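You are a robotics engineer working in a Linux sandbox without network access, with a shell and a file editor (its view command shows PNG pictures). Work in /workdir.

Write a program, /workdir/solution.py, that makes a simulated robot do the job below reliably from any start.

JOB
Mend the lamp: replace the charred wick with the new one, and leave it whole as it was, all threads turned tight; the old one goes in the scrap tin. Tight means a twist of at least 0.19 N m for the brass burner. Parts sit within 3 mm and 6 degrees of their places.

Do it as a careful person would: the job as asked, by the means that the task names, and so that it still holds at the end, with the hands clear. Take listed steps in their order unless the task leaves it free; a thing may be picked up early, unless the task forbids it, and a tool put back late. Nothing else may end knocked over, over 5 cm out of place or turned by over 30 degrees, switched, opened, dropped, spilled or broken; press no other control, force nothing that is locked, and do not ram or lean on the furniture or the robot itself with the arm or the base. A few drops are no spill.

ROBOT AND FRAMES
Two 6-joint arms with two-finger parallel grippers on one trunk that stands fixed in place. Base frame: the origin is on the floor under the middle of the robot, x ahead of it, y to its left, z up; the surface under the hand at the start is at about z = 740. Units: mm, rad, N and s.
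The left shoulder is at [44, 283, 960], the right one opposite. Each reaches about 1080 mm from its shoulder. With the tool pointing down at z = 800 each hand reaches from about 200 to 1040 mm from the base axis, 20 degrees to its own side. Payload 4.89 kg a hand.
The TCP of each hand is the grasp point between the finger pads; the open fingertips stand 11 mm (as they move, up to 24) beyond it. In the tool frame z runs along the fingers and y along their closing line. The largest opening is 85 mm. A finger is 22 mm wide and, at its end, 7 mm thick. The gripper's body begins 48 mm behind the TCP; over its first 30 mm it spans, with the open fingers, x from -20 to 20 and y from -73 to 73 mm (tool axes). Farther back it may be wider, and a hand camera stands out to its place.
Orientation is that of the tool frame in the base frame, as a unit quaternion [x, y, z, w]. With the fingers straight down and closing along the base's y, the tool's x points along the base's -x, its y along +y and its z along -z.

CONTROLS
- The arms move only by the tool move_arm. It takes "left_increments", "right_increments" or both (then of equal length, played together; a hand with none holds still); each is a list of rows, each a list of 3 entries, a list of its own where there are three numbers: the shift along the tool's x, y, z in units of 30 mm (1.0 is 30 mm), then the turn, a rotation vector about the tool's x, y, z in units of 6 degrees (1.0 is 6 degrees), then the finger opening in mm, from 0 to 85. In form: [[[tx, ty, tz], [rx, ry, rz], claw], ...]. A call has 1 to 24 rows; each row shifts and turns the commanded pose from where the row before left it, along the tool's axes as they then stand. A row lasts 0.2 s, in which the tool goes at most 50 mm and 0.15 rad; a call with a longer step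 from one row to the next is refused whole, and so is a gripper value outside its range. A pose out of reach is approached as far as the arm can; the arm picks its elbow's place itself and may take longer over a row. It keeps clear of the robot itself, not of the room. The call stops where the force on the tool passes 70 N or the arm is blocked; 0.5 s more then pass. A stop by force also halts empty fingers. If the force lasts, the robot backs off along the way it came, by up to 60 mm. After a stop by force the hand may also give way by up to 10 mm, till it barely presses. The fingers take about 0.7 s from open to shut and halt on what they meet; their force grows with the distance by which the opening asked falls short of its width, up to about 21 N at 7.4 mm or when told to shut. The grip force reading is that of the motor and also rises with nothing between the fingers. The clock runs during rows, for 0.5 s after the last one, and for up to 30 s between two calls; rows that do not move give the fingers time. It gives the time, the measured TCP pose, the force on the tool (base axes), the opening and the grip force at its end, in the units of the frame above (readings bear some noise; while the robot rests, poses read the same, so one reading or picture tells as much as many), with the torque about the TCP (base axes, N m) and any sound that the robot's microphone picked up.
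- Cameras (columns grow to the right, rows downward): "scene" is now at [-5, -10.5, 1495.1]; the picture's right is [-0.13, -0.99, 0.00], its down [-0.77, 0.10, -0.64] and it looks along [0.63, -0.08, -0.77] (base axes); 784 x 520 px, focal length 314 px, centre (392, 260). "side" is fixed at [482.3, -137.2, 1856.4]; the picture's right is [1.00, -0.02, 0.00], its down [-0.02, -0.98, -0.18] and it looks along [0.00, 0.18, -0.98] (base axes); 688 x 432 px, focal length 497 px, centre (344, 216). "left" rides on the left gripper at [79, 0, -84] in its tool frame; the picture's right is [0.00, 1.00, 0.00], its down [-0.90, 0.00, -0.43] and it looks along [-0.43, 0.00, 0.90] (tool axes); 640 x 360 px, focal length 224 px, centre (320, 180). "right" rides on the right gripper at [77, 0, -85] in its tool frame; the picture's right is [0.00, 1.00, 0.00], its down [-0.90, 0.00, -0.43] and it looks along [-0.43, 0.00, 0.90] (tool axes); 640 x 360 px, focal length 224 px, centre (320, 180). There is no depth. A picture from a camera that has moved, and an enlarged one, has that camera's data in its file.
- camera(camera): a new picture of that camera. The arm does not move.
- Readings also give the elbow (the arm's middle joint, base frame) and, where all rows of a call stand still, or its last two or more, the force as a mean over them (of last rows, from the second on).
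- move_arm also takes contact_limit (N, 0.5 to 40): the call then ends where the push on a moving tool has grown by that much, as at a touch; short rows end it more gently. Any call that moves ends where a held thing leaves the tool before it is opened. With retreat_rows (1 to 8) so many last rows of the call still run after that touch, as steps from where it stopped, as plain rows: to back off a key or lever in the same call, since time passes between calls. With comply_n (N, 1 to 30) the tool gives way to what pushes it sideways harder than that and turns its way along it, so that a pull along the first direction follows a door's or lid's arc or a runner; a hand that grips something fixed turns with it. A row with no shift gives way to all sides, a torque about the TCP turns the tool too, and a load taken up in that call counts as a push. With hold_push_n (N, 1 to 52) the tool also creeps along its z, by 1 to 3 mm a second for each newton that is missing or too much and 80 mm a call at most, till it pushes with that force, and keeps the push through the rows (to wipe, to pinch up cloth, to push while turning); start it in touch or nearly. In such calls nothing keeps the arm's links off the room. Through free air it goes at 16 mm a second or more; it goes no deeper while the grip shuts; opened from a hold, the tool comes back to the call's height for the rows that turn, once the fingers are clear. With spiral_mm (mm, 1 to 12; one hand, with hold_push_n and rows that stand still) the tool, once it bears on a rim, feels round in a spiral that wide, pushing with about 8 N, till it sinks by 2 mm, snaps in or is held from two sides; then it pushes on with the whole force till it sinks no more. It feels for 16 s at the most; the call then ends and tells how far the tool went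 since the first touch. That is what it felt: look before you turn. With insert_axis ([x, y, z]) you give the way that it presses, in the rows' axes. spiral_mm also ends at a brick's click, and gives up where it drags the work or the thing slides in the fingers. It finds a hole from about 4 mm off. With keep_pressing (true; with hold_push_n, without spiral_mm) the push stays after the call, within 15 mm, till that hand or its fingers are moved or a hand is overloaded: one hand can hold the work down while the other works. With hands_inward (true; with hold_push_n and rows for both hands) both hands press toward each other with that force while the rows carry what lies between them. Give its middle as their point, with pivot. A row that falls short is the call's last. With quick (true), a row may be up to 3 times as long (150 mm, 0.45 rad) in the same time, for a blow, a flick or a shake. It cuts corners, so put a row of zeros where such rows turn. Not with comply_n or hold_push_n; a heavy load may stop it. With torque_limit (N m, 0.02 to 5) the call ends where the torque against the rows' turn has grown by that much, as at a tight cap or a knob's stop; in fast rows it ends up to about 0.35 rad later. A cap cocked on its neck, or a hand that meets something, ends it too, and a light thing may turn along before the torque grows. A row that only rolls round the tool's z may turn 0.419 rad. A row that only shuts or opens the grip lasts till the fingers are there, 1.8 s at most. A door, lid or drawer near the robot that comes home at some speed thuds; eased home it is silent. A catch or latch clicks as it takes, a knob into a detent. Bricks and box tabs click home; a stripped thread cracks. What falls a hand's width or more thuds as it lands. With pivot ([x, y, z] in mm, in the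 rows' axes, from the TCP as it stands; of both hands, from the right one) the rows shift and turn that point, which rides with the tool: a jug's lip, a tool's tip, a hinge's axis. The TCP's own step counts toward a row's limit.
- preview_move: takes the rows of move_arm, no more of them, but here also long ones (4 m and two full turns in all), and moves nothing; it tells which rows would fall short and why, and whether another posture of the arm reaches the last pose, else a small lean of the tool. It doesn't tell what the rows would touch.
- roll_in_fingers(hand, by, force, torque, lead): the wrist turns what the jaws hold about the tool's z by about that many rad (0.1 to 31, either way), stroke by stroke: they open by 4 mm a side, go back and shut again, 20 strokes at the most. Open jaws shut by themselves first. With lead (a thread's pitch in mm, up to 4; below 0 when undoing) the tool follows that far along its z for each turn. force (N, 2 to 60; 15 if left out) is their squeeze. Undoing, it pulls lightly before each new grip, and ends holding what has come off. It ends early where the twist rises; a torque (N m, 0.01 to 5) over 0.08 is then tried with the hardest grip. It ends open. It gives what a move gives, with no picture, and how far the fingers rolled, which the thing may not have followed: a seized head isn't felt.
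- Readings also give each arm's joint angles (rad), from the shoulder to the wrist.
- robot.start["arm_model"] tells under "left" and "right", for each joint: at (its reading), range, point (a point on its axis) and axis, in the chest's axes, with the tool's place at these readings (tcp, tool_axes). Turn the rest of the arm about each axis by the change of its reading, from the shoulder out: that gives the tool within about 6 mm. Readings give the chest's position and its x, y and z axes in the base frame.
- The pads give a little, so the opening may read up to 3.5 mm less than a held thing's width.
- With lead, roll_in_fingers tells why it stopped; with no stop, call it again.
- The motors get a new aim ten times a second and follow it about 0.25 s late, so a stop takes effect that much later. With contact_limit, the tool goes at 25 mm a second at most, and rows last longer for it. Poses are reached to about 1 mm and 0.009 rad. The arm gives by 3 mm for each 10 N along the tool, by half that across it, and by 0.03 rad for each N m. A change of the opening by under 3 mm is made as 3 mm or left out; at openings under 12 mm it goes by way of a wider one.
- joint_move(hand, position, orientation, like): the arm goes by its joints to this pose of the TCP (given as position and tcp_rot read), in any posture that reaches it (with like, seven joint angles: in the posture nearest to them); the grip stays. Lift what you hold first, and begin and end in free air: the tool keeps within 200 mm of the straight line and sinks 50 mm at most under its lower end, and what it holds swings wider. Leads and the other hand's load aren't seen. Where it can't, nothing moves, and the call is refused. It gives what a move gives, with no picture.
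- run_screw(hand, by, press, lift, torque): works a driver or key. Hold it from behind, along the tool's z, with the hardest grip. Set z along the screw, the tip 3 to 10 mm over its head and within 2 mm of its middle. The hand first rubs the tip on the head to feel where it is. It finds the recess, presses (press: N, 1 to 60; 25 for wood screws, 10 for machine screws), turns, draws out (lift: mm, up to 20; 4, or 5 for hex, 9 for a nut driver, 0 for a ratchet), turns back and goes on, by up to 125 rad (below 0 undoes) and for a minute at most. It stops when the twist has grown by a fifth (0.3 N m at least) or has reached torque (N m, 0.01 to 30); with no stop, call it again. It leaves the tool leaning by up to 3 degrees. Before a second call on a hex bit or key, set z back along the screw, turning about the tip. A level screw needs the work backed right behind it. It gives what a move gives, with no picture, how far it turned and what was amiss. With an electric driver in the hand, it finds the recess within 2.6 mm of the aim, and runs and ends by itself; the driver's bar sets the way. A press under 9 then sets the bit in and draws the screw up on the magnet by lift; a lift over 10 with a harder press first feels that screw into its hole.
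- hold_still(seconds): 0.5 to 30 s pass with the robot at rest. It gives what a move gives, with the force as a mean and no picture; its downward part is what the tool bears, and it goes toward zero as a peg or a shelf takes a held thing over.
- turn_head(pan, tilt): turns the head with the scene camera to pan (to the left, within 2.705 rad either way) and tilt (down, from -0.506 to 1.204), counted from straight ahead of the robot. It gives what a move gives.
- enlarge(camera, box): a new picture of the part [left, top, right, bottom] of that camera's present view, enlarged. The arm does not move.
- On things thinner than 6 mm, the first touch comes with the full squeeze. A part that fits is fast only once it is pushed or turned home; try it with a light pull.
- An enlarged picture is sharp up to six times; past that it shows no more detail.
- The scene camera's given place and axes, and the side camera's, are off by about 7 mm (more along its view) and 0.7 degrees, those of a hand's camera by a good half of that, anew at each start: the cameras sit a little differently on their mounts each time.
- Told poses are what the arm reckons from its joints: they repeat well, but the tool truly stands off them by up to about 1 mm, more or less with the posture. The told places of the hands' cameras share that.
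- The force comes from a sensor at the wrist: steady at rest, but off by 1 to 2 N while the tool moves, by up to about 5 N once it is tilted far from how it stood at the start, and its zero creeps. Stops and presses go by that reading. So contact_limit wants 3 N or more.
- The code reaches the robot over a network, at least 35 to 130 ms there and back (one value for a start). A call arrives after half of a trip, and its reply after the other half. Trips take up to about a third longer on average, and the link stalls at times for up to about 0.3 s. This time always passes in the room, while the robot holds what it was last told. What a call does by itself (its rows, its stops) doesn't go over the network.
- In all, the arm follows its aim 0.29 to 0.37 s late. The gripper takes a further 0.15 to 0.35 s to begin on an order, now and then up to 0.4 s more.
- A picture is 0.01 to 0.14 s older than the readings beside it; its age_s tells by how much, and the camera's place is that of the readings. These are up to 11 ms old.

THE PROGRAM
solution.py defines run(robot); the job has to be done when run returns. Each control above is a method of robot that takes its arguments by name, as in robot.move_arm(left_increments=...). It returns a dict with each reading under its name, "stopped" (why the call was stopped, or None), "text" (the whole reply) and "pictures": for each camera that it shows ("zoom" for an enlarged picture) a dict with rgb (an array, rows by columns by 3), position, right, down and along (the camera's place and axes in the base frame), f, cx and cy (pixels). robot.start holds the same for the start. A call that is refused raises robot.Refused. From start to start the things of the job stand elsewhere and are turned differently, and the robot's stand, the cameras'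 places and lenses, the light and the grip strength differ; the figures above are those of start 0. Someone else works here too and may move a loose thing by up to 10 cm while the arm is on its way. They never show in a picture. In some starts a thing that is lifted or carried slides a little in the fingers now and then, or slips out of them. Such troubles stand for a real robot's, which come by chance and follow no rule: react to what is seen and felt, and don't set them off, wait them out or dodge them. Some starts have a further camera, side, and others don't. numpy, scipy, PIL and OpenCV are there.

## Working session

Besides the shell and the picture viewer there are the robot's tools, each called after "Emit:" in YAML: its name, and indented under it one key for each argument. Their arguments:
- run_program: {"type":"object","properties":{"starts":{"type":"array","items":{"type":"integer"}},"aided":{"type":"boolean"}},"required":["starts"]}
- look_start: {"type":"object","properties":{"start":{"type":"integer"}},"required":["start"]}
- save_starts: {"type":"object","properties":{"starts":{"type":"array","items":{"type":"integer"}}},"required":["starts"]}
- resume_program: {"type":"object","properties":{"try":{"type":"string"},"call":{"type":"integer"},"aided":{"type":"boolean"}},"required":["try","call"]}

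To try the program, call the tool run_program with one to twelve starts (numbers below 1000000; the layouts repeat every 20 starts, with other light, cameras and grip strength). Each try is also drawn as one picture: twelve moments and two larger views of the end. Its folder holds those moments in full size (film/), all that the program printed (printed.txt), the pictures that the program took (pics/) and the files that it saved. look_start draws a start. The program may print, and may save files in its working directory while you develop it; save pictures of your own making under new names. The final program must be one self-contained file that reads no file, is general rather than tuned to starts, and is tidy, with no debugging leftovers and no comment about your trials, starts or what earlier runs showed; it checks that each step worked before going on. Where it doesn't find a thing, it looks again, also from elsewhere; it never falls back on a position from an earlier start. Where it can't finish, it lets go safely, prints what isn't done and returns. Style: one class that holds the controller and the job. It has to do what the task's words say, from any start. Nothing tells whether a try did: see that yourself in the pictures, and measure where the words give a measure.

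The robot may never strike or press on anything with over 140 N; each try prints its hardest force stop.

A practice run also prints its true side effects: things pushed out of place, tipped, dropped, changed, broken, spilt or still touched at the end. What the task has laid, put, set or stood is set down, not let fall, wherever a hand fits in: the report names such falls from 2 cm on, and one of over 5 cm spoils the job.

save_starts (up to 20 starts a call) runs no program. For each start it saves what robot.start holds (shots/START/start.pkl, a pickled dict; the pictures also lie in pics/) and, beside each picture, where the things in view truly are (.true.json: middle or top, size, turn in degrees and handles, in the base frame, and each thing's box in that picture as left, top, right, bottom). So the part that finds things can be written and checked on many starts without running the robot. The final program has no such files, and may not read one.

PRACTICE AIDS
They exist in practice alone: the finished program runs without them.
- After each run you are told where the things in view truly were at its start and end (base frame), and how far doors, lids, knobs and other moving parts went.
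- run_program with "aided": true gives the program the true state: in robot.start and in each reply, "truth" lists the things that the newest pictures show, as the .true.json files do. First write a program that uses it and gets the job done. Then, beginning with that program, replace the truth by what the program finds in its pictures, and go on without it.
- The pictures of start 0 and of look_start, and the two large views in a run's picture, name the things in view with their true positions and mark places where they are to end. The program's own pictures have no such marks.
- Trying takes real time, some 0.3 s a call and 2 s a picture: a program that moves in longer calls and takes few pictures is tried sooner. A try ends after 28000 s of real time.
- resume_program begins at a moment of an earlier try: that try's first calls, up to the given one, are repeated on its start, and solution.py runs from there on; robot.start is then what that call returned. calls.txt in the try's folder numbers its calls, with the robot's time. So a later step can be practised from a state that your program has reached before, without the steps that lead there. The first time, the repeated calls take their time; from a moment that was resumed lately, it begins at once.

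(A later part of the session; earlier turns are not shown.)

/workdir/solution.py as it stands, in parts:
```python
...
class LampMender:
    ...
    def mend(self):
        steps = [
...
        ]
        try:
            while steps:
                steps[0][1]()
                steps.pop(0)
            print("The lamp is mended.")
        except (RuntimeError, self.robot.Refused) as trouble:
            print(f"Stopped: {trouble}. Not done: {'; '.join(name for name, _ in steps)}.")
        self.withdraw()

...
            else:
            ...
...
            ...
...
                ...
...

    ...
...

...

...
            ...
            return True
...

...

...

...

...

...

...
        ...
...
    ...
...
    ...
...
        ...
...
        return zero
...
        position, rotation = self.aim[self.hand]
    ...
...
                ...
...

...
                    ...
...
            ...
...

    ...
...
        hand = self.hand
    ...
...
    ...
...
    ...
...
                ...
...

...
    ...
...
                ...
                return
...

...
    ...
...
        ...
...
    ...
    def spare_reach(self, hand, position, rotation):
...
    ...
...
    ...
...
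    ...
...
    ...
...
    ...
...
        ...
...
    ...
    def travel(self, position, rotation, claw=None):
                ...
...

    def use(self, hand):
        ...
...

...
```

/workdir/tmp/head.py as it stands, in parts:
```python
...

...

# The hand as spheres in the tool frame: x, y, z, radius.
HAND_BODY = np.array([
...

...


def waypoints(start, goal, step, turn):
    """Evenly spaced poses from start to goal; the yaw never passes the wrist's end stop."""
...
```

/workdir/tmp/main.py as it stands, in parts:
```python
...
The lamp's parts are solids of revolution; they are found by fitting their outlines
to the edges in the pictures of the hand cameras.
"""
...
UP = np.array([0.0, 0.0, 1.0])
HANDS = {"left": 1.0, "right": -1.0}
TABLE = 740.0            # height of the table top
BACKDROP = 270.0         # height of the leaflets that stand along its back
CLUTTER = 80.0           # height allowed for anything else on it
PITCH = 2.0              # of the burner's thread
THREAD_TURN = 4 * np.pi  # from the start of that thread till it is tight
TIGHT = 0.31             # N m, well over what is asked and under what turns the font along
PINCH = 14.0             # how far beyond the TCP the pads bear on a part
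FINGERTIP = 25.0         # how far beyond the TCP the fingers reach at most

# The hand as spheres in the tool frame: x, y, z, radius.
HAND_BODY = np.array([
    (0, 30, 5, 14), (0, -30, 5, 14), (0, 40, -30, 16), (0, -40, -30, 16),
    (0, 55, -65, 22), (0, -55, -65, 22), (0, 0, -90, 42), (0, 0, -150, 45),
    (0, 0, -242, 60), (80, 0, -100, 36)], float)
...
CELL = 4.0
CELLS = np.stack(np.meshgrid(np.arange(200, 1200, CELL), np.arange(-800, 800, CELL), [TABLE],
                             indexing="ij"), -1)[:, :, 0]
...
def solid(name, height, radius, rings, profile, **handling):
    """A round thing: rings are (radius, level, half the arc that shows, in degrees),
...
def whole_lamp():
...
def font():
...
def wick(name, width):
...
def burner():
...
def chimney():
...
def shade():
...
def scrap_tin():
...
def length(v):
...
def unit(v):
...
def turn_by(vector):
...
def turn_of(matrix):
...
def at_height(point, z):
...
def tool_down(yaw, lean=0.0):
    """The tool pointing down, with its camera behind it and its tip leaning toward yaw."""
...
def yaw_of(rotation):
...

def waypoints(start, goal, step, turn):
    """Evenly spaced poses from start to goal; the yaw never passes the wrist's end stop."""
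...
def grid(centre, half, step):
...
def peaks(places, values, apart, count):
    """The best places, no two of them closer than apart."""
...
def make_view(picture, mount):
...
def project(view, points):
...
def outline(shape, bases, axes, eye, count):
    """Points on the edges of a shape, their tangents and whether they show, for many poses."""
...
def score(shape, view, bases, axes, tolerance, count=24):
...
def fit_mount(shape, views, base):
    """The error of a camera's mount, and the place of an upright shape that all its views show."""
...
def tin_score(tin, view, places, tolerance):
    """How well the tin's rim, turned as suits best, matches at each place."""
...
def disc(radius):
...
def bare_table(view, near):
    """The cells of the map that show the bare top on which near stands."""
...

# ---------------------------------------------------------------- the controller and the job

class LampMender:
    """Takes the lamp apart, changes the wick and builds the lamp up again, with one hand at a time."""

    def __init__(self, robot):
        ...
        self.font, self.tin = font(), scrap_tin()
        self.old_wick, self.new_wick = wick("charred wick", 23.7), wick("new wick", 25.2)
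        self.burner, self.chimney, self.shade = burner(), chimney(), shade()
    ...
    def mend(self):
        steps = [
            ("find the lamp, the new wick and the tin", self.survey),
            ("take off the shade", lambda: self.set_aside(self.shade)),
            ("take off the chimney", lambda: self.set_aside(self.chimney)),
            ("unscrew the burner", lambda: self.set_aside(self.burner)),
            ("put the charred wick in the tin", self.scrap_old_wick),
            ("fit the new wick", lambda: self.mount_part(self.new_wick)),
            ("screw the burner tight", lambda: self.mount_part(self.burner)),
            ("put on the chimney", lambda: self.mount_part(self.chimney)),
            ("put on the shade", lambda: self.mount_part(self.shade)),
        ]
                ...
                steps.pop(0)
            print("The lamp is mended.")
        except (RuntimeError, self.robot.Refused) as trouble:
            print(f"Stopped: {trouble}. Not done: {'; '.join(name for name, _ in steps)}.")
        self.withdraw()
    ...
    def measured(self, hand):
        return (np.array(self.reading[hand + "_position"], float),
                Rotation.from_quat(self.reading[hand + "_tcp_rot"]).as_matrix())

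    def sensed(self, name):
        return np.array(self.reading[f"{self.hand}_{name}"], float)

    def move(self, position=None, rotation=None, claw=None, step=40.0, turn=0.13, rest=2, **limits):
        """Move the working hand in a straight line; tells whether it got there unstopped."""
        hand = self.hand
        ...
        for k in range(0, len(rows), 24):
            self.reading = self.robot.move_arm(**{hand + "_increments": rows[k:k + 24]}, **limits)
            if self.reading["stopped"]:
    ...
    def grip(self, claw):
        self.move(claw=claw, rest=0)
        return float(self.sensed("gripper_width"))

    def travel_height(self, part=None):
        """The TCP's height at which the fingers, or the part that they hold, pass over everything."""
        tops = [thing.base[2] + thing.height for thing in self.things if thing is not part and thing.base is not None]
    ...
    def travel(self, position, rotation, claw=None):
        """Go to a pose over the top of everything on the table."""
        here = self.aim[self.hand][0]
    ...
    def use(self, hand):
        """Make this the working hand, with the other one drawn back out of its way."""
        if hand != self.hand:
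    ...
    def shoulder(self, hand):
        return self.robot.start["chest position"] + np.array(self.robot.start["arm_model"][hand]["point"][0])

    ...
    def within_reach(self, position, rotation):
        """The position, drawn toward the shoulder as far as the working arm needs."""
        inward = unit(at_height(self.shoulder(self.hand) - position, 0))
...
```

```bash
cd /workdir/tmp; python - <<'EOF'
s=open('main.py').read()
head=s[:s.index('# ---------------------------------------------------------------- the controller and the job')]
head=head.replace('''# The hand as spheres''','''# The arm: upper arm and forearm together, the wrist's offset and link, and the tool.
ARM_SPAN, WRIST_OFFSET, WRIST_LINK, TOOL_LENGTH = 817.0, 127.0, 100.0, 242.0
YAWS = np.radians(np.arange(-90, 91, 15))
LEANS = np.radians([0, 8, 15, 22])

# The hand as spheres''')
head=head.replace('''def waypoints(''','''def grip_pose(part, base, yaw, lean=0.0):
    """The tool's pose for holding a part that stands upright at base."""
    rotation = tool_down(yaw, lean)
    return base + (part.grip - PINCH + 11 * np.sin(lean)) * UP - PINCH * rotation[:, 2], rotation


def waypoints(''')
open('head.py','w').write(head)
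EOF
cat > body.py <<'EOF'
# ---------------------------------------------------------------- the controller and the job

class LampMender:
    """Takes the lamp apart, changes the wick and builds the lamp up again, with one hand at a time."""

    def __init__(self, robot):
        self.robot = robot
        self.reading = robot.start
        self.aim = {hand: self.measured(hand) for hand in HANDS}
        self.claw = {hand: 85.0 for hand in HANDS}
        self.mount = {}      # for each hand, the measured error of its camera's mount
        self.hand = None     # the hand at work
        self.load = None     # what it holds, with its pose in the tool frame
        self.font, self.tin = font(), scrap_tin()
        self.old_wick, self.new_wick = wick("charred wick", 23.7), wick("new wick", 25.2)
        self.burner, self.chimney, self.shade = burner(), chimney(), shade()
        self.stack = [self.old_wick, self.burner, self.chimney, self.shade]
        self.things = [self.font, self.tin, self.new_wick] + self.stack
        self.bare = self.top = np.zeros(CELLS.shape[:2], bool)
        self.wall = None

    # ------------------------------------------------------------ the job

    def mend(self):
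        steps = [
            ("find the lamp", self.find_lamp),
            ("find the new wick and the tin", lambda: self.scan([self.new_wick, self.tin])),
            ("take off the shade", lambda: self.bring(self.shade, self.set_aside)),
            ("take off the chimney", lambda: self.bring(self.chimney, self.set_aside)),
            ("unscrew the burner", lambda: self.bring(self.burner, self.set_aside)),
            ("put the charred wick in the tin", lambda: self.bring(self.old_wick, self.put_in_tin)),
            ("fit the new wick", lambda: self.bring(self.new_wick, self.put_on_lamp)),
            ("screw the burner tight", lambda: self.bring(self.burner, self.put_on_lamp)),
            ("put on the chimney", lambda: self.bring(self.chimney, self.put_on_lamp)),
            ("put on the shade", lambda: self.bring(self.shade, self.put_on_lamp)),
        ]
        try:
            while steps:
                steps[0][1]()
                steps.pop(0)
            print("The lamp is mended.")
        except (RuntimeError, self.robot.Refused) as trouble:
            print(f"Stopped: {trouble}. Not done: {'; '.join(name for name, _ in steps)}.")
        self.withdraw()

    def bring(self, part, put):
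        """Pick a part up and hand it to put, until that has worked."""
        for _ in range(6):
            if put == self.set_aside:
                goal = self.parking_spot(part, [self.hand])
            else:
                goal = self.tin.base if put == self.put_in_tin else self.seat(part)
            grasp = self.plan(part, goal)
            relay = grasp is None
            if relay:
                goal = self.parking_spot(part, HANDS)
                grasp = self.plan(part, goal)
            if grasp is None:
                raise RuntimeError(f"no hand can get at the {part.name}")
            if not self.pick(part, *grasp):
                continue
            if relay:
                self.set_aside(goal)
            elif put(goal):
                return
            if self.load:
                self.set_aside(self.parking_spot(part, [self.hand]))
        raise RuntimeError(f"could not bring the {part.name} to its place")

    def withdraw(self):
        if self.hand:
            position, rotation = self.aim[self.hand]
            self.travel(self.within_reach(at_height(position, TABLE + 340), rotation), rotation)

    # ------------------------------------------------------------ picking and placing

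    def pick(self, part, hand, yaw, lean):
        """Take a part and lift it clear; tells whether it is in the hand."""
        self.use(hand)
        planned = part.base
        hover = (part.height - part.grip + FINGERTIP + 30) * UP
        position, rotation = grip_pose(part, part.base, yaw, lean)
        self.travel(position + hover, rotation, part.opening)
        if not self.sight(part):
            self.scan([part])
            return False
        position, rotation = grip_pose(part, part.base, yaw, lean)
        if length(part.base - planned) > 2:
            self.move(position + hover)
        if not (self.move(position, step=5, contact_limit=5) and self.sight(part, 8)):
            self.move(position + hover)
            return False
        if length(grip_pose(part, part.base, yaw, lean)[0] - position) > 1:
            position = grip_pose(part, part.base, yaw, lean)[0]
            self.move(position)
        if abs(self.grip(0) - part.width) > 4 or not self.sight(part, 8):
            self.grip(part.opening)
            self.move(position + hover)
            return False
        if part is self.burner and self.mounted(part):
            self.unscrew()
        self.take_over(part, lean)
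        lifted = self.move(at_height(self.aim[hand][0], self.travel_height(part)), step=12)
        return self.still_held() and lifted

    def take_over(self, part, lean):
        """Note that the part now rides with the hand."""
        position, rotation = self.measured(self.hand)
        self.load = Record(part=part, lean=lean, base=(part.base - position) @ rotation, axis=part.axis @ rotation)
        self.stack = [other for other in self.stack if other is not part]

    def still_held(self):
        part = self.load.part
        if abs(self.sensed("gripper_width") - part.width) < 4:
            return True
        raise RuntimeError(f"the {part.name} slipped out")

    def check_load(self):
        """See how the part sits in the fingers now."""
        load, part = self.load, self.load.part
        position, rotation = self.measured(self.hand)
        base, axis = position + rotation @ load.base, rotation @ load.axis
        view = self.picture(base + 0.7 * part.height * axis, part.radius + 20)
        found = fit(part, view, base, axis, 10, 12, 0.2)
        if found.quality > 0.35:
            load.base, load.axis = (found.base - position) @ rotation, found.axis @ rotation

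    def pose_for(self, base, yaw):
        """The tool's pose at which the held part stands upright at base."""
        rotation = tool_down(yaw, self.load.lean)
        rotation = turn_by(np.cross(rotation @ self.load.axis, UP)) @ rotation
        return base - rotation @ self.load.base, rotation

    def release_yaw(self, goal):
        """The best yaw for setting the held part down at goal, if there is any."""
        yaws = self.wall.yaw + YAWS
        costs = self.grip_costs(self.hand, self.load.part, goal, self.load.lean) \
            + np.abs(yaws - yaw_of(self.aim[self.hand][1]))
        return yaws[costs.argmin()] if np.isfinite(costs.min()) else None

    def lower(self, base, yaw, overlap=0.0):
        """Lower the held part till it stands at base; overlap is how high it may meet something."""
        part = self.load.part
        entry = base + (overlap + 8) * UP
        self.travel(*self.pose_for(entry + 12 * UP, yaw))
        for attempt in range(4):
            self.still_held()
            self.check_load()
            self.move(*self.pose_for(entry, yaw))
            position = self.pose_for(base, yaw)[0]
            if overlap < 20 or self.move(position + 8 * UP, step=5, rest=0, contact_limit=4):
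                self.move(position - 6 * UP, step=2, rest=0, contact_limit=4)
            self.still_held()
            short = self.measured(self.hand)[0][2] - position[2]
            if -6 < short < 2:
                part.base, part.axis = base, UP
                return True
            self.move(self.pose_for(entry + 12 * UP, yaw)[0], step=12)
        return False

    def let_go(self):
        """Open, draw the fingers up off the part and see how it stands."""
        part, self.load = self.load.part, None
        self.grip(part.opening)
        self.move(self.aim[self.hand][0] + (part.height - part.grip + FINGERTIP + 30) * UP, step=12)
        view = self.picture(part.base + 0.7 * part.height * UP, part.radius + 20)
        return fit(part, view, part.base, UP, 6, 6, 0.12)

    def set_aside(self, spot):
        yaw = self.release_yaw(spot)
        if yaw is None or not self.lower(spot, yaw):
            raise RuntimeError(f"could not set the {self.load.part.name} down")
        return self.let_go().quality > 0.35

    def put_in_tin(self, goal):
        for _ in range(3):
            yaw = self.release_yaw(self.tin.base)
            if yaw is None:
                return False
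            self.travel(*self.pose_for(self.tin.base + 130 * UP, yaw))
            if self.sight(self.tin):
                return self.lower(self.tin.base + self.tin.floor * UP, yaw, 12) and self.let_go().quality > 0.2
            self.scan([self.tin])
        return False

    def put_on_lamp(self, goal):
        part = self.load.part
        below = self.burner if self.mounted(self.burner) else self.font
        for _ in range(3):
            yaw = self.release_yaw(self.seat(part))
            if yaw is None:
                return False
            self.look_past_load(self.seat(part), yaw)
            if not self.sight(below):
                self.scan([below])
                continue
            seat = self.seat(part)
            rest = seat + (part is self.burner) * PITCH * THREAD_TURN / (2 * np.pi) * UP
            highest = max(thing.base[2] + thing.height for thing in [self.font] + self.stack)
            if not self.lower(rest, yaw, highest - rest[2]):
                continue
            if part is self.burner:
                self.screw_in()
            found = self.let_go()
            self.stack.append(part)
            return found.quality > 0.35 and length(found.base - seat) < 3 and length(found.axis - UP) < 0.08
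        return False

    def look_past_load(self, goal, yaw):
        """Go to where the camera sees the goal beside the held part."""
        part = self.load.part
        position, rotation = self.pose_for(goal, yaw)
        position = at_height(position, self.travel_height(part))
        sides = [position + sign * min(160, 2.5 * part.radius + 5) * rotation[:, 1] for sign in (1, -1)]
        best = max(sides, key=lambda p: min(self.spare_reach(self.hand, p, rotation),
                                            self.wall_gap(p) - part.radius, 30) - 0.01 * length(p - self.aim[self.hand][0]))
        self.travel(self.within_reach(best, rotation), rotation)

    # ------------------------------------------------------------ the thread

    def stroke(self):
        """The least and the greatest yaw between which the hand can turn on the burner."""
        yaws = self.wall.yaw + YAWS
        free = np.isfinite(self.grip_costs(self.hand, self.burner, self.seat(self.burner), 0.0))
        low = high = int(np.abs(yaws - yaw_of(self.aim[self.hand][1])).argmin())
        while low > 0 and free[low - 1]:
            low -= 1
        while high < len(yaws) - 1 and free[high + 1]:
            high += 1
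        if high - low < 2:
            raise RuntimeError("there is no room to turn the burner")
        return yaws[low], yaws[high]

    def regrip(self, yaw):
        """Take a new hold on the burner at this yaw; gives the torque that reads as none."""
        self.grip(self.burner.opening)
        self.move(*grip_pose(self.burner, self.burner.base, yaw), turn=0.14)
        zero = self.sensed("ft_torque")[2]
        if abs(self.grip(0) - self.burner.width) > 4:
            raise RuntimeError("the burner is not between the fingers")
        return zero

    def roll(self, angle, **limits):
        """Turn the held burner, following its thread; gives the angle turned."""
        position, rotation = self.aim[self.hand]
        seat, base = self.seat(self.burner)[2], self.burner.base

        def rise(turned):
            return np.clip(base[2] + PITCH * turned / (2 * np.pi), seat, seat + PITCH * THREAD_TURN / (2 * np.pi)) - base[2]

        self.move(position + rise(angle) * UP, turn_by(angle * UP) @ rotation, rest=0, **limits)
        turned = yaw_of(self.aim[self.hand][1]) - yaw_of(rotation)
        self.burner.base = base + rise(turned) * UP
        return turned

    def unscrew(self):
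        """Undo the burner, stroke by stroke, and end holding it once a light pull lifts it."""
        low, high = self.stroke()
        turned = 0.0
        while turned < 2.5 * THREAD_TURN:
            self.regrip(low)
            turned += self.roll(high - low)
            if turned > THREAD_TURN + 0.4:
                position = self.aim[self.hand][0]
                if self.move(position + 4 * UP, step=1, rest=0, contact_limit=6):
                    self.burner.base = self.burner.base + 4 * UP
                    return
                self.move(position)
        raise RuntimeError("the burner does not come off")

    def screw_in(self):
        """Run the burner down its thread, then tighten it in small steps by the measured twist."""
        low, high = self.stroke()
        zero = self.sensed("ft_torque")[2]
        turned, snug = 0.0, False
        while turned < 2 * THREAD_TURN:
            if not snug:
                turned -= self.roll(low - yaw_of(self.aim[self.hand][1]), torque_limit=0.12)
                snug = bool(self.reading["stopped"])
            while snug and yaw_of(self.aim[self.hand][1]) > low + 0.04:
                turned -= self.roll(-0.04)
                if self.sensed("ft_torque")[2] - zero > TIGHT:
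                    if turned < THREAD_TURN - np.pi:
                        raise RuntimeError("the burner binds on its thread")
                    self.roll(-0.05)
                    self.burner.base = self.seat(self.burner)
                    return
            zero = self.regrip(high)
        raise RuntimeError("the burner does not get tight")

    # ------------------------------------------------------------ looking

    def picture(self, point=None, radius=None):
        """A view from the working hand: the whole of it, or enlarged round a point."""
        hand = self.hand
        mount = self.mount.get(hand, np.zeros(6))
        if point is None:
            return make_view(self.robot.camera(camera=hand)["pictures"][hand], mount)
        view = make_view(self.robot.start["pictures"][hand], mount)
        first, (position, rotation) = self.measured(hand, self.robot.start), self.measured(hand)
        turn = rotation @ first[1].T
        view.position, view.axes = position + turn @ (view.position - first[0]), turn @ view.axes
        size = np.array(view.image.shape[1::-1])
        half = min(max(radius * view.f / max((point - view.position) @ view.axes[:, 2], 50), 30), size[1] / 2)
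        centre = np.clip(project(view, point), half, size - half)
        box = np.r_[centre - half, centre + half].astype(int).tolist()
        return make_view(self.robot.enlarge(camera=hand, box=box)["pictures"]["zoom"], mount)

    def mounted(self, part):
        return part is self.font or any(part is other for other in self.stack)

    def seat(self, part):
        return self.font.base + part.seat * UP

    def note(self, thing, base):
        """Remember where a thing stands; all parts of the lamp go together."""
        if self.mounted(thing):
            self.font.base = at_height(base, TABLE)
            for part in self.stack:
                part.base = self.seat(part)
        thing.base = base

    def sight(self, thing, aside=15, near=None):
        """Measure where a thing stands, near where it was or near a given place; tells whether it is there."""
        near = thing.base if near is None else near
        if thing is self.tin:
            places = grid(near, aside + 20, 2.5)
            values = tin_score(thing, self.picture(near, thing.radius + 40), places, 1.5)
            found = Record(base=places[values.argmax()], quality=values.max())
        else:
            view = self.picture(near + 0.7 * thing.height * UP, min(thing.radius, 70) + aside + 5)
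            found = fit(thing, view, near, UP, aside)
        if found.quality < 0.35:
            return False
        self.note(thing, found.base)
        return True

    def find_lamp(self):
        """Find the lamp in the first pictures, or else in new ones, and measure it from close by."""
        lamp, places = whole_lamp(), grid(np.array([700.0, 0.0, TABLE]), 480, 8)
        views = [make_view(picture, np.zeros(6)) for picture in self.robot.start["pictures"].values()]
        for attempt in range(3):
            values = sum(score(lamp, view, places, UP, 5, 16) for view in views)
            for place in peaks(places, values, 80, 2):
                self.note(self.font, place)
                self.use(min(HANDS, key=lambda hand: length(place - self.shoulder(hand))))
                self.travel(self.within_reach(place + 320 * UP, tool_down(0.0)), tool_down(0.0))
                if self.sight(self.shade, 50) and self.calibrate():
                    return
            views = []
            for hand, side in HANDS.items():
                self.use(hand)
                self.travel(np.array([500.0 + 120 * attempt, side * 150, TABLE + 390]), tool_down(0.0))
                views.append(self.picture())
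        raise RuntimeError("the lamp is not to be seen")

    def calibrate(self):
        """Measure how the working hand's camera sits, by looking at the lamp's top from five sides."""
        part = max([self.font] + self.stack, key=lambda thing: thing.base[2] + thing.height)
        top = part.base + part.height * UP
        level = max(self.travel_height(), top[2] + 75)
        views = []
        for yaw, offset in ((-1.4, (0, 0, 10)), (0, (0, 0, 10)), (1.4, (0, 0, 10)), (0, (0, 70, 0)), (0, (-60, 0, 70))):
            self.travel(self.within_reach(at_height(top, level) + offset, tool_down(yaw)), tool_down(yaw))
            views.append(self.picture(top, 45))
        result = fit_mount(solid(part.name, part.height, 30, part.rings[:2], []), views, part.base)
        if result:
            self.mount[self.hand] = result[0]
            self.note(part, result[1])
        return bool(result)

    def scan(self, missing):
        """Look over the table from several sides, to map its bare top and find the missing things."""
        side, facing = HANDS[self.hand], tool_down(0.0, self.load.lean if self.load else 0.0)
        centre = at_height(self.font.base, TABLE + 390)
        bare = np.zeros_like(self.bare)
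        for count, (back, aside) in enumerate(((60, 170), (70, -130), (170, 20), (0, 290), (0, -280)), 1):
            self.travel(self.within_reach(centre + [-back, side * aside, 0], facing), facing)
            view = self.picture()
            if not self.load:
                bare |= bare_table(view, self.font.base)
                self.map_table(bare)
            missing = [thing for thing in missing if not self.search(thing, view)]
            if not missing and (count > 1 or self.load):
                return
        raise RuntimeError("cannot find the " + " or the ".join(thing.name for thing in missing))

    def search(self, thing, view):
        """Look closely at the places on the table that look most like the thing."""
        if thing is self.tin:
            places = CELLS[::2, ::2][self.top[::2, ::2]]
            values = tin_score(thing, view, places, 4)
        else:
            places = CELLS[self.top] + (thing.base[2] - TABLE if self.mounted(thing) else 0) * UP
            values = score(thing, view, places, UP, 2, 12)
        return any(self.sight(thing, 10, place) for place in peaks(places, values, 30, 3))

    def map_table(self, bare):
        """Take the table's outline from its bare cells; the leaflets stand along its far side."""
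        self.bare = bare.copy()
        corners = np.argwhere(bare | self.top)[:, ::-1].astype(np.int32)
        if len(corners) < 100:
            raise RuntimeError("cannot make out the table top")
        hull = cv2.convexHull(corners)
        self.top = cv2.fillConvexPoly(np.zeros(bare.shape, np.uint8), hull, 1) > 0
        yaws = np.radians(np.arange(-70, 70, 0.5))
        normals = np.c_[np.cos(yaws), np.sin(yaws), 0 * yaws]
        depths = CELLS[hull[:, 0, 1], hull[:, 0, 0]] @ normals.T
        best = np.ptp(depths, axis=0).argmin()
        self.wall = Record(yaw=yaws[best], normal=normals[best], depth=depths[:, best].max())

    # ------------------------------------------------------------ planning

    def shoulder(self, hand):
        return np.add(self.robot.start["chest position"], self.robot.start["arm_model"][hand]["point"][0])

    def spare_reach(self, hand, position, rotation):
        """How much further the arm could stretch at this pose; below 0 where it can't take it."""
        wrist = position - TOOL_LENGTH * rotation[:, 2] - self.shoulder(hand)
        heading = np.arctan2(wrist[1], wrist[0]) + HANDS[hand] * np.arcsin(min(WRIST_OFFSET / length(wrist[:2]), 1))
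        if abs(yaw_of(rotation) - heading) > 2.8:
            return -1.0
        across = np.array([-np.sin(heading), np.cos(heading), 0.0])
        forearm_end = wrist - WRIST_LINK * unit(np.cross(rotation[:, 2], across))
        return ARM_SPAN - length(forearm_end - (forearm_end @ across) * across)

    def within_reach(self, position, rotation):
        """The position, drawn toward the shoulder as far as the working arm needs."""
        inward = unit(at_height(self.shoulder(self.hand) - position, 0))
        for _ in range(40):
            if self.spare_reach(self.hand, position, rotation) > 8:
                break
            position = position + 10 * inward
        return position

    def wall_gap(self, points):
        return self.wall.depth - points @ self.wall.normal

    def obstacles(self, base):
        """What stands on the table away from base, as columns: x, y, radius, top."""
        known = [thing for thing in self.things if thing.base is not None and not (self.load and thing is self.load.part)]
        cells = CELLS[::4, ::4][(cv2.erode(np.uint8(self.top & ~self.bare), disc(8)) > 0)[::4, ::4]]
        for place in [thing.base for thing in known] + [base]:
            cells = cells[length(cells[:, :2] - place[:2]) > 140]
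        return np.array([(*cell[:2], 12, TABLE + CLUTTER) for cell in cells] + [
            (*thing.base[:2], thing.radius, thing.base[2] + thing.height)
            for thing in known if length(thing.base[:2] - base[:2]) > 45]).reshape(-1, 4)

    def clearance(self, position, rotation, columns):
        """The least gap between the hand at this pose and the columns or the leaflets."""
        centres = position + HAND_BODY[:, :3] @ rotation.T
        aside = np.c_[length(centres[:, None, :2] - columns[:, :2]) - columns[:, 2], self.wall_gap(centres)]
        above = centres[:, 2:] - np.r_[columns[:, 3], TABLE + BACKDROP]
        return (np.hypot(np.maximum(aside, 0), np.maximum(above, 0)) - HAND_BODY[:, 3:]).min()

    def grip_costs(self, hand, part, base, lean):
        """For each yaw, how awkward it is to hold the part at base; infinite where it can't be done."""
        columns, level, costs = self.obstacles(base), self.travel_height(part), []
        for yaw in YAWS:
            position, rotation = grip_pose(part, base, self.wall.yaw + yaw, lean)
            spare = min(self.spare_reach(hand, p, rotation) for p in (position, at_height(position, level)))
            gap = self.clearance(position, rotation, columns)
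            costs.append(max(0, 20 - gap) / 3 + max(0, 20 - spare) / 5 + abs(yaw) if spare > 5 and gap > -10 else np.inf)
        return np.array(costs)

    def plan(self, part, goal):
        """The hand, yaw and lean of the best grip for taking the part to goal, if there is any."""
        best, least = None, np.inf
        for hand in HANDS:
            for lean in LEANS[:1] if part is self.burner else LEANS:
                costs = self.grip_costs(hand, part, part.base, lean)[:, None] + self.grip_costs(hand, part, goal, lean) \
                    + np.abs(YAWS[:, None] - YAWS) + 12 * lean + (hand != self.hand) + 4 * (hand not in self.mount)
                if costs.min() < least:
                    best, least = (hand, self.wall.yaw + YAWS[costs.min(1).argmin()], lean), costs.min()
        return best

    def parking_spot(self, part, hands):
        """A bare place for the part, well clear of all else and in easy reach of these hands."""
        room = cv2.distanceTransform(np.uint8(self.bare), cv2.DIST_L2, 5) * CELL - part.radius
        cost = 0.1 * length(CELLS - self.font.base) + np.maximum(0, 35 - room) * 2 \
            + np.maximum(0, 70 + part.radius - self.wall_gap(CELLS))
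        for thing in self.things:
            if thing is not part and not (self.mounted(thing) and thing is not self.font):
                gap = length(CELLS[..., :2] - thing.base[:2]) - thing.radius - part.radius
                room, cost = np.minimum(room, gap - 10), cost + np.maximum(0, 95 - gap)
        for hand in hands:
            cost += 3 * np.maximum(0, length(CELLS[..., :2] - self.shoulder(hand)[:2]) - 790)
        if room.max() <= 12:
            raise RuntimeError(f"there is no room to set the {part.name} down")
        return CELLS[room > 12][cost[room > 12].argmin()]

    # ------------------------------------------------------------ moving

    def measured(self, hand, reading=None):
        reading = reading or self.reading
        return np.array(reading[hand + "_position"], float), Rotation.from_quat(reading[hand + "_tcp_rot"]).as_matrix()

    def sensed(self, name):
        return np.array(self.reading[f"{self.hand}_{name}"], float)

    def move(self, position=None, rotation=None, claw=None, step=40.0, turn=0.13, rest=2, **limits):
        """Move the working hand in a straight line; tells whether it got there unstopped."""
        hand = self.hand
        start = self.aim[hand]
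        goal = (start[0] if position is None else position, start[1] if rotation is None else rotation)
        if claw is not None:
            self.claw[hand] = float(claw)
        path = waypoints(start, goal, step, turn) + [goal] * rest
        rows = [[(r0.T @ (p1 - p0) / 30).tolist(), (np.degrees(turn_of(r0.T @ r1)) / 6).tolist(), self.claw[hand]]
                for (p0, r0), (p1, r1) in zip(path, path[1:])]
        for k in range(0, len(rows), 24):
            self.reading = self.robot.move_arm(**{hand + "_increments": rows[k:k + 24]}, **limits)
            if self.reading["stopped"]:
                break
        position, rotation = self.measured(hand)
        off, twist = position - goal[0], turn_of(goal[1].T @ rotation)
        if self.reading["stopped"] or length(off) > 4 or length(twist) > 0.04:
            self.aim[hand] = position, rotation
            return False
        trim = 0.3 if rest else 0.0
        self.aim[hand] = goal[0] + trim * off, goal[1] @ turn_by(trim * twist)
        return True

    def grip(self, claw):
        self.move(claw=claw, rest=0)
        return float(self.sensed("gripper_width"))

    def travel_height(self, part=None):
        """The TCP's height at which the fingers, or the part that they hold, pass over everything."""
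        tops = [thing.base[2] + thing.height for thing in self.things if thing is not part and thing.base is not None]
        return max(tops) + 18 + (part.grip if part else FINGERTIP)

    def travel(self, position, rotation, claw=None):
        """Go to a pose over the top of everything on the table."""
        here = self.aim[self.hand][0]
        level = self.travel_height(self.load.part if self.load else None)
        legs = [(at_height(here, level), None, None)] if here[2] < level - 2 else []
        if position[2] < level - 2:
            legs.append((at_height(position, level), rotation, claw))
        if not (all(self.move(*leg, rest=0) for leg in legs) and self.move(position, rotation, claw)):
            if self.load:
                self.still_held()
            raise RuntimeError("the arm was stopped on its way")

    def use(self, hand):
        """Make this the working hand, with the other one drawn back out of its way."""
        if hand != self.hand:
            self.hand = next(other for other in HANDS if other != hand)
            self.travel(at_height(self.shoulder(self.hand) + [330, 30 * HANDS[self.hand], 0], TABLE + 400), tool_down(0.0))
            self.hand = hand
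        if self.mount and hand not in self.mount and not self.calibrate():
            raise RuntimeError(f"the {hand} hand's camera does not see the lamp")


def run(robot):
    LampMender(robot).mend()
EOF
cat > debug.py <<'EOF'


# ======================= development logging (not part of the final program)
import time as _time, traceback as _tb, sys as _sys
_LOG = open('log.txt', 'w')
_T = {}
_NAMES = {'font': 'oil lamp font', 'new wick': 'wick', 'charred wick': 'charred wick', 'burner': 'brass burner',
          'chimney': 'glass chimney', 'shade': 'milk glass shade', 'tin': 'scrap tin'}
_ST = Record(t=0.0, pics=0, calls=0, me=None)
def _log(*a):
    print('%6.1f c%d' % (_ST.t, _ST.calls), *[np.round(x, 1).tolist() if isinstance(x, np.ndarray) else (round(float(x), 2) if isinstance(x, (float, np.floating)) else x) for x in a], file=_LOG, flush=True)
class _Spy:
    def __init__(s, r):
        s.r = r; s.start = r.start; s.Refused = r.Refused; s.seen(r.start)
    def seen(s, res):
        if 'time' in res: _ST.t = res['time']
        for t in res.get('truth', []) or []:
            if 'centre' in t: _T[t['name']] = dict(t, at=_ST.calls)
    def __getattr__(s, name):
        def call(**kw):
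            _ST.calls += 1
            res = getattr(s.r, name)(**kw); s.seen(res)
            if res.get('pictures'): _ST.pics += 1
            if res.get('stopped'):
                h = _ST.me.hand
                _log('   STOP', res['stopped'][:70], np.array(res[h + '_position']), 'F', np.array(res[h + '_ft_force']), 'Tz', res[h + '_ft_torque'][2], 'w', res[h + '_gripper_width'])
            for k in res:
                if 'sound' in k or 'hear' in k or 'micro' in k: _log('   SOUND', k, res[k])
            return res
        return call
def _truth(name):
    t = _T.get(_NAMES.get(name))
    return t if t and t['at'] == _ST.calls else None
_fit = fit
def fit(shape, view, base, axis, aside, rise=0.0, tilt=0.0):
    f = _fit(shape, view, base, axis, aside, rise, tilt)
    t = _truth(shape.name); c = f.base + f.axis * shape.height / 2
    _log('   fit', shape.name, 'p%d' % _ST.pics, (aside, rise), 'q', f.quality, 'd', f.base - base, 'tilt', np.degrees(f.axis[:2]),
         *(('ERR', c - t['centre'], 'ttilt', t['tilt'], 'yaw', t['yaw']) if t else ()))
    _ST.last = (shape, view, f)
    if _ST.save:
        im = (view.image[:, :, ::-1] ** 1.5 * 255).astype(np.uint8).copy()
        p, _, s = outline(shape, f.base[None], f.axis[None], view.position, 36)
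        for u in project(view, p[0][s[0]]): cv2.circle(im, tuple(int(x) for x in np.round(np.clip(u, -1e4, 1e4) * 16)), 20, (0, 0, 255), -1, cv2.LINE_AA, 4)
        cv2.imwrite('fit_%03d.jpg' % _ST.pics, im)
    return f
_ST.save = True
def _wrap(name):
    inner = getattr(LampMender, name)
    def outer(self, *a, **k):
        _ST.me = self
        args = [getattr(x, 'name', x) if not isinstance(x, list) else [getattr(y, 'name', y) for y in x] for x in a if not callable(x) and not hasattr(x, 'image')]
        if name not in _QUIET: _log('>', name, *args)
        r = inner(self, *a, **k)
        if name in _SHOW: _log('  <', name, *(args if name in _QUIET else ()), '=', r if not isinstance(r, Record) else '')
        if name == 'roll': _log('     Tz', self.sensed('ft_torque')[2], 'F', self.sensed('ft_force'), 'w', float(self.sensed('gripper_width')), 'z', self.measured(self.hand)[0][2])
        if name == 'sight' and a[0] is self.tin: _log('     tin', self.tin.base, (_truth('tin') or {}).get('centre'))
        if name == 'map_table': _log('     wall', np.degrees(self.wall.yaw), self.wall.depth)
        if name == 'calibrate': _log('     mount', self.mount.get(self.hand, np.zeros(6))[:3], np.degrees(self.mount.get(self.hand, np.zeros(6))[3:]))
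        if name == 'lower': _log('     at', self.measured(self.hand)[0], 'want', self.pose_for(a[0], a[1])[0] if self.load else None, 'F', self.sensed('ft_force'))
        return r
    setattr(LampMender, name, outer)
_QUIET = {'roll', 'grip', 'sight', 'plan', 'parking_spot', 'map_table', 'move', 'use'}
_SHOW = {'pick', 'lower', 'put_on_lamp', 'put_in_tin', 'set_aside', 'roll', 'grip', 'plan', 'parking_spot', 'calibrate', 'stroke'}
for _n in _QUIET | _SHOW | {'bring', 'scan', 'find_lamp', 'check_load', 'let_go', 'unscrew', 'screw_in', 'withdraw', 'recover'}:
    if hasattr(LampMender, _n): _wrap(_n)
def run(robot):
    t0 = _time.time()
    try:
        LampMender(_Spy(robot)).mend()
    except Exception:
        _tb.print_exc(file=_LOG); print(_tb.format_exc()[-600:])
    _LOG.flush()
    print('real %.0f s, cpu %.0f s, robot %.0f s, pics %d, calls %d' % (_time.time() - t0, _time.process_time(), _ST.t, _ST.pics, _ST.calls))
EOF
cat > build.sh <<'EOF'
#!/bin/bash
cd /workdir/tmp
if [ "$1" = final ]; then cat head.py body.py > ../solution.py; else cat head.py body.py debug.py > ../solution.py; fi
python -m py_compile ../solution.py && rm -rf ../__pycache__ && wc -l ../solution.py
EOF
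chmod +x build.sh; ./build.sh
```

```text
992 ../solution.py
```

Emit:
run_program:
  starts: [6]
  aided: true

```text
start 6: the program ran to its end; ended at 536 s after 319 calls; force stops 0; side effects: none; picture: runs/013_start6/film.png
truly, at the start (base frame, mm): oil lamp font middle [576.0, 54.0, 797.0], turned -112.0 degrees; wick middle [685.0, 230.0, 755.0], turned -82.0 degrees; glass chimney middle [576.0, 54.0, 896.0], turned -112.0 degrees; milk glass shade middle [576.0, 54.0, 890.0], turned -112.0 degrees; brass burner middle [576.0, 54.0, 842.0], turned -112.0 degrees; scrap tin top [550.0, -133.0, 744.0], turned -39.0 degrees; scrap tin middle [550.0, -133.0, 751.0], turned -39.0 degrees
truly, at the end (base frame, mm): oil lamp font middle [575.0, 53.0, 797.0], turned -113.0 degrees; wick middle [575.0, 53.0, 842.0], turned -98.0 degrees; glass chimney middle [576.0, 53.0, 896.0], turned -113.0 degrees; milk glass shade middle [505.0, 253.0, 792.0], turned -112.0 degrees; brass burner middle [575.0, 53.0, 843.0], turned 10.0 degrees; charred wick middle [547.0, -133.0, 759.0], turned -113.0 degrees; scrap tin top [550.0, -133.0, 744.0], turned -39.0 degrees; scrap tin middle [550.0, -133.0, 751.0], turned -39.0 degrees; lamp leaflet middle [874.0, 159.0, 873.0], turned -90.0 degrees; brass stem middle [495.0, -580.0, 762.0], turned -90.0 degrees; ruby bead middle [495.0, -647.0, 754.0], turned -90.0 degrees
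Stopped: could not bring the chimney to its place. Not done: put on the chimney; put on the shade.
real 811 s, cpu 29 s, robot 536 s, pics 84, calls 319
```

```bash
cd /workdir/runs/013_start6; cut -c1-200 log.txt | head -150
```

```text
   0.0 c0 > find_lamp
   7.6 c3    fit shade p1 (50, 0.0) q 0.78 d [-4.4, 6.5, 0.0] tilt [0.0, 0.0] ERR [-0.4, 0.5, 0.5] ttilt 0 yaw -112.0
   7.6 c3 > calibrate
  23.1 c13    fit chimney p6 (14, 10) q 0.7 d [0.2, -0.8, 3.9] tilt [0.0, 0.0] ERR [-0.2, -0.2, 3.9] ttilt 0 yaw -112.0
  23.1 c13    fit chimney p6 (14, 10) q 0.7 d [-0.9, -0.7, 3.8] tilt [0.0, 0.0] ERR [-1.3, -0.1, 3.8] ttilt 0 yaw -112.0
  23.1 c13    fit chimney p6 (14, 10) q 0.7 d [-1.6, -1.9, 3.9] tilt [0.0, 0.0] ERR [-2.0, -1.4, 3.9] ttilt 0 yaw -112.0
  23.1 c13    fit chimney p6 (14, 10) q 0.66 d [-0.9, -0.8, 4.7] tilt [0.0, 0.0] ERR [-1.3, -0.3, 4.7] ttilt 0 yaw -112.0
  23.1 c13    fit chimney p6 (14, 10) q 0.66 d [-0.9, -0.6, 4.5] tilt [0.0, 0.0] ERR [-1.3, -0.1, 4.5] ttilt 0 yaw -112.0
  23.1 c13   < calibrate = True
  23.1 c13      mount [-1.2, -0.5, 4.4] [0.3, 0.1, 0.4]
  23.1 c13 > scan ['new wick', 'tin']
  26.9 c15      wall 0.0 780.0
  26.9 c16    fit new wick p8 (10, 0.0) q 0.89 d [0.8, 1.4, 0.0] tilt [0.0, 0.0] ERR [-0.2, -0.6, 0.0] ttilt 0 yaw -82.0
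  26.9 c17      tin [549.0, -134.0, 740.0] None
  31.1 c19      wall 0.0 780.0
  31.1 c19 > bring shade
  31.1 c19   < parking_spot shade ['left'] = [504.0, 252.0, 740.0]
  31.1 c19   < plan shade [504.0, 252.0, 740.0] = ('left', np.float64(0.0), np.float64(0.0))
  31.1 c19 > pick shade left 0.0 0.0
  34.3 c22    fit shade p11 (15, 0.0) q 0.85 d [-0.0, -0.2, 0.0] tilt [0.0, 0.0] ERR [-1.0, -1.2, 0.5] ttilt 0 yaw -112.0
  38.0 c24    fit shade p12 (8, 0.0) q 0.68 d [-0.1, 0.1, 0.0] tilt [0.0, 0.0] ERR [-1.1, -1.1, 0.5] ttilt 0 yaw -112.0
  40.5 c25   < grip 0 = 53.6
  40.5 c26    fit shade p13 (8, 0.0) q 0.6 d [0.0, -0.0, 0.0] tilt [0.0, 0.0] ERR [-1.1, -1.1, 0.5] ttilt 0 yaw -112.0
  44.2 c27   < pick = True
  44.2 c27 > set_aside [504.0, 252.0, 740.0]
  44.2 c27 > lower [504.0, 252.0, 740.0] 0.0
  48.4 c29 > check_load
  48.4 c30    fit shade p14 (10, 12) q 0.73 d [-0.6, 0.0, 0.5] tilt [0.2, -0.0] ERR [-0.9, -0.5, 0.3] ttilt 0 yaw -112.0
  52.2 c32    STOP stopped in row 7 (left hand): the force on the tool changed by as much [504.3, 252.2, 843.1] F [-0.2, -0.2, -1.4] Tz 0.01 w 53.6
  52.2 c32   < lower = True
  52.2 c32      at [504.3, 252.2, 843.1] want [504.8, 252.1, 842.5] F [-0.2, -0.2, -1.4]
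  52.2 c32 > let_go
  53.7 c33   < grip 80 = 80.1
  55.8 c35    fit shade p15 (6, 6) q 0.91 d [-0.9, -0.0, 0.2] tilt [0.4, -0.1] ERR [-1.5, -1.1, 0.7] ttilt 0 yaw -112.0
  55.8 c35   < set_aside = True
  55.8 c35 > bring chimney
  55.8 c35   < parking_spot chimney ['left'] = [700.0, -40.0, 740.0]
  55.8 c35   < plan chimney [700.0, -40.0, 740.0] = ('left', np.float64(0.0), np.float64(0.0))
  55.8 c35 > pick chimney left 0.0 0.0
  59.8 c38    fit chimney p16 (15, 0.0) q 0.59 d [0.0, 0.1, 0.0] tilt [0.0, 0.0] ERR [-1.1, -1.0, 0.0] ttilt 0 yaw -112.0
  64.1 c40    fit chimney p17 (8, 0.0) q 0.34 d [0.1, -0.2, 0.0] tilt [0.0, 0.0] ERR [-1.0, -1.2, 0.0] ttilt 0 yaw -112.0
  65.7 c41   < pick = False
  65.7 c41   < parking_spot chimney ['left'] = [700.0, -40.0, 740.0]
  65.7 c41   < plan chimney [700.0, -40.0, 740.0] = ('left', np.float64(0.0), np.float64(0.0))
  65.7 c41 > pick chimney left 0.0 0.0
  67.1 c43    fit chimney p18 (15, 0.0) q 0.6 d [-0.0, -0.1, 0.0] tilt [0.0, 0.0] ERR [-1.1, -1.1, 0.0] ttilt 0 yaw -112.0
  71.4 c45    fit chimney p19 (8, 0.0) q 0.35 d [0.1, -0.0, 0.0] tilt [0.0, 0.0] ERR [-1.0, -1.1, 0.0] ttilt 0 yaw -112.0
  73.1 c46   < pick = False
  73.1 c46   < parking_spot chimney ['left'] = [700.0, -40.0, 740.0]
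  73.1 c46   < plan chimney [700.0, -40.0, 740.0] = ('left', np.float64(0.0), np.float64(0.0))
  73.1 c46 > pick chimney left 0.0 0.0
  74.5 c48    fit chimney p20 (15, 0.0) q 0.6 d [-0.1, 0.2, 0.0] tilt [0.0, 0.0] ERR [-1.2, -0.9, 0.0] ttilt 0 yaw -112.0
  78.8 c50    fit chimney p21 (8, 0.0) q 0.35 d [0.1, -0.2, 0.0] tilt [0.0, 0.0] ERR [-1.0, -1.1, 0.0] ttilt 0 yaw -112.0
  80.4 c51   < pick = False
  80.4 c51   < parking_spot chimney ['left'] = [700.0, -40.0, 740.0]
  80.4 c51   < plan chimney [700.0, -40.0, 740.0] = ('left', np.float64(0.0), np.float64(0.0))
  80.4 c51 > pick chimney left 0.0 0.0
  81.8 c53    fit chimney p22 (15, 0.0) q 0.61 d [0.2, 0.0, 0.0] tilt [0.0, 0.0] ERR [-1.0, -0.9, 0.0] ttilt 0 yaw -112.0
  86.1 c55    fit chimney p23 (8, 0.0) q 0.36 d [-0.2, -0.2, 0.0] tilt [0.0, 0.0] ERR [-1.2, -1.1, 0.0] ttilt 0 yaw -112.0
  88.5 c56   < grip 0 = 34.1
  88.5 c57    fit chimney p24 (8, 0.0) q 0.47 d [-0.0, 0.0, 0.0] tilt [0.0, 0.0] ERR [-1.2, -1.1, 0.0] ttilt 0 yaw -112.0
  90.7 c58   < pick = True
  90.7 c58 > set_aside [700.0, -40.0, 740.0]
  90.7 c58 > lower [700.0, -40.0, 740.0] 0.0
  94.1 c60 > check_load
  94.1 c61    fit chimney p25 (10, 12) q 0.55 d [-2.5, 0.6, 1.0] tilt [0.9, -0.1] ERR [-3.1, -1.1, 1.1] ttilt 0 yaw -112.0
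  97.9 c63    STOP stopped in row 7 (left hand): the force on the tool changed by as much [701.2, -39.5, 854.9] F [-0.1, -0.2, 1.0] Tz 0.0 w 34.1
  97.9 c63   < lower = True
  97.9 c63      at [701.2, -39.5, 854.9] want [701.1, -40.2, 853.9] F [-0.1, -0.2, 1.0]
  97.9 c63 > let_go
  99.4 c64   < grip 60 = 60.1
 101.7 c66    fit chimney p26 (6, 6) q 0.41 d [0.6, -0.8, 0.4] tilt [1.0, 0.6] ERR [-2.3, -2.1, 0.4] ttilt 0 yaw -112.0
 101.7 c66   < set_aside = True
 101.7 c66 > bring burner
 101.7 c66   < parking_spot burner ['left'] = [480.0, -288.0, 740.0]
 101.7 c66   < plan burner [480.0, -288.0, 740.0] = ('left', np.float64(0.0), np.float64(0.0))
 101.7 c66 > pick burner left 0.0 0.0
 104.2 c68    fit burner p27 (15, 0.0) q 0.87 d [0.2, 0.0, 0.0] tilt [0.0, 0.0] ERR [-1.0, -1.1, 0.5] ttilt 0 yaw -112.0
 108.3 c70    fit burner p28 (8, 0.0) q 0.71 d [-0.1, -0.1, 0.0] tilt [0.0, 0.0] ERR [-1.1, -1.2, 0.5] ttilt 0 yaw -112.0
 110.7 c71   < grip 0 = 54.3
 110.7 c72    fit burner p29 (8, 0.0) q 0.71 d [0.1, 0.0, 0.0] tilt [0.0, 0.0] ERR [-1.0, -1.2, 0.5] ttilt 0 yaw -112.0
 110.7 c72 > unscrew
 110.7 c72 > stroke
 110.7 c72   < stroke = (np.float64(-1.5707963267948966), np.float64(1.5707963267948966))
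 112.5 c73   < grip 68 = 68.9
 118.0 c75   < grip 0 = 54.3
 124.4 c77   < roll 3.14 = 3.14
 124.4 c77      Tz -0.05 F [1.1, 5.5, 5.8] w 54.3 z 857.1
 126.1 c78   < grip 68 = 68.9
 134.5 c81   < grip 0 = 54.3
 140.9 c83   < roll 3.14 = 3.14
 140.9 c83      Tz -0.04 F [1.6, 5.6, 3.4] w 54.3 z 856.8
 142.6 c84   < grip 68 = 68.9
 151.2 c87   < grip 0 = 54.3
 157.6 c89   < roll 3.14 = 3.14
 157.6 c89      Tz -0.06 F [1.2, 5.1, 3.4] w 54.3 z 856.8
 159.7 c90   < grip 68 = 68.9
 168.2 c93   < grip 0 = 54.3
 174.6 c95   < roll 3.14 = 3.14
 174.6 c95      Tz -0.07 F [0.6, 4.4, 3.5] w 54.3 z 856.7
 176.3 c96   < grip 68 = 68.9
 184.7 c99   < grip 0 = 54.3
 191.1 c101   < roll 3.14 = 3.14
 191.1 c101      Tz -0.03 F [1.8, 2.2, 0.5] w 54.3 z 855.7
 194.9 c103   < pick = True
 194.9 c103 > set_aside [480.0, -288.0, 740.0]
 194.9 c103 > lower [480.0, -288.0, 740.0] 0.52
 199.3 c105 > check_load
 199.3 c106    fit burner p30 (10, 12) q 0.72 d [-1.0, -0.1, -1.2] tilt [-0.1, -0.2] ERR [-1.2, -0.4, -0.1] ttilt 0 yaw 8.0
 203.2 c108    STOP stopped in row 7 (left hand): the force on the tool changed by as much [481.4, -287.9, 773.7] F [-0.2, -0.7, 1.6] Tz -0.01 w 54.3
 203.2 c108   < lower = True
 203.2 c108      at [481.4, -287.9, 773.7] want [481.0, -287.7, 773.9] F [-0.2, -0.7, 1.6]
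 203.2 c108 > let_go
 204.7 c109   < grip 68 = 68.4
 207.0 c111    fit burner p31 (6, 6) q 0.86 d [0.0, -0.1, -0.0] tilt [0.2, -0.2] ERR [-1.9, -1.1, 0.5] ttilt 0 yaw 8.0
 207.0 c111   < set_aside = True
 207.0 c111 > bring charred wick
 207.0 c111   < plan charred wick [549.0, -134.0, 740.0] = ('left', np.float64(0.0), np.float64(0.0))
 207.0 c111 > pick charred wick left 0.0 0.0
 211.5 c114    fit charred wick p32 (15, 0.0) q 0.74 d [-0.2, -0.3, 0.0] tilt [0.0, 0.0] ERR [-1.2, -0.4, 0.0] ttilt 0 yaw -112.0
 214.8 c116    fit charred wick p33 (8, 0.0) q 0.71 d [0.1, -0.0, 0.0] tilt [0.0, 0.0] ERR [-1.1, -0.5, 0.0] ttilt 0 yaw -112.0
 217.2 c117   < grip 0 = 23.7
 217.2 c118    fit charred wick p34 (8, 0.0) q 0.52 d [0.2, 0.6, 0.0] tilt [0.0, 0.0] ERR [-0.9, -0.8, 0.0] ttilt 0 yaw -113.0
 219.6 c119   < pick = True
 219.6 c119 > put_in_tin [549.0, -134.0, 740.0]
 222.6 c122      tin [546.5, -134.0, 740.0] [550.0, -133.0, 751.0]
 222.6 c122 > lower [546.5, -134.0, 744.0] 0.0 12
 226.5 c125 > check_load
 226.5 c126    fit charred wick p36 (10, 12) q 0.51 d [-0.3, -0.1, -0.3] tilt [0.3, 0.2] ERR [-1.5, -1.2, -0.7] ttilt 0 yaw -113.0
 231.4 c128    STOP stopped in row 13 (left hand): the force on the tool changed by as muc [545.9, -134.0, 780.3] F [-0.4, -0.3, 1.3] Tz 0.0 w 23.7
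 231.4 c128   < lower = True
 231.4 c128      at [545.9, -134.0, 780.3] want [546.3, -133.8, 780.8] F [-0.4, -0.3, 1.3]
 231.4 c128 > let_go
 232.9 c129   < grip 48 = 48.9
 234.8 c131    fit charred wick p37 (6, 6) q 0.61 d [0.1, -0.0, -1.0] tilt [0.2, 0.5] ERR [-0.4, -0.9, -1.0] ttilt 0 yaw -113.0
 234.8 c131   < put_in_tin = True
 234.8 c131 > bring new wick
 234.8 c131   < plan new wick [575.1, 53.2, 827.0] = ('left', np.float64(0.2617993877991494), np.float64(0.0))
 234.8 c131 > pick new wick left 0.26 0.0
 240.9 c135    fit new wick p38 (15, 0.0) q 0.74 d [-0.3, 0.1, 0.0] tilt [0.0, 0.0] ERR [-0.5, -0.5, 0.0] ttilt 0 yaw -82.0
 244.3 c137    fit new wick p39 (8, 0.0) q 0.6 d [-0.3, -0.1, 0.0] tilt [0.0, 0.0] ERR [-0.9, -0.6, 0.0] ttilt 0 yaw -82.0
 246.3 c138   < grip 0 = 25.2
 246.3 c139    fit new wick p40 (8, 0.0) q 0.59 d [0.1, -0.1, 0.0] tilt [0.0, 0.0] ERR [-0.8, -0.8, 0.0] ttilt 0 yaw -82.0
 250.2 c140   < pick = True
 250.2 c140 > put_on_lamp [575.1, 53.2, 827.0]
 252.3 c142    fit font p41 (15, 0.0) q 0.81 d [-0.3, -0.3, 0.0] tilt [0.0, 0.0] ERR [-1.2, -0.1, 0.5] ttilt 0 yaw -112.0
 252.3 c142 > lower [574.8, 52.9, 827.0] 0.0 28.0
 254.6 c144 > check_load
 254.6 c145    fit new wick p42 (10, 12) q 0.61 d [-0.2, -0.4, 0.0] tilt [0.6, 0.2] ERR [-0.9, -0.8, 0.1] ttilt 0 yaw -96.0
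 258.0 c147    STOP stopped in row 5 (left hand): the force on the tool changed by as much [576.1, 53.2, 888.6] F [-0.2, -0.5, -0.1] Tz -0.01 w 25.2
```

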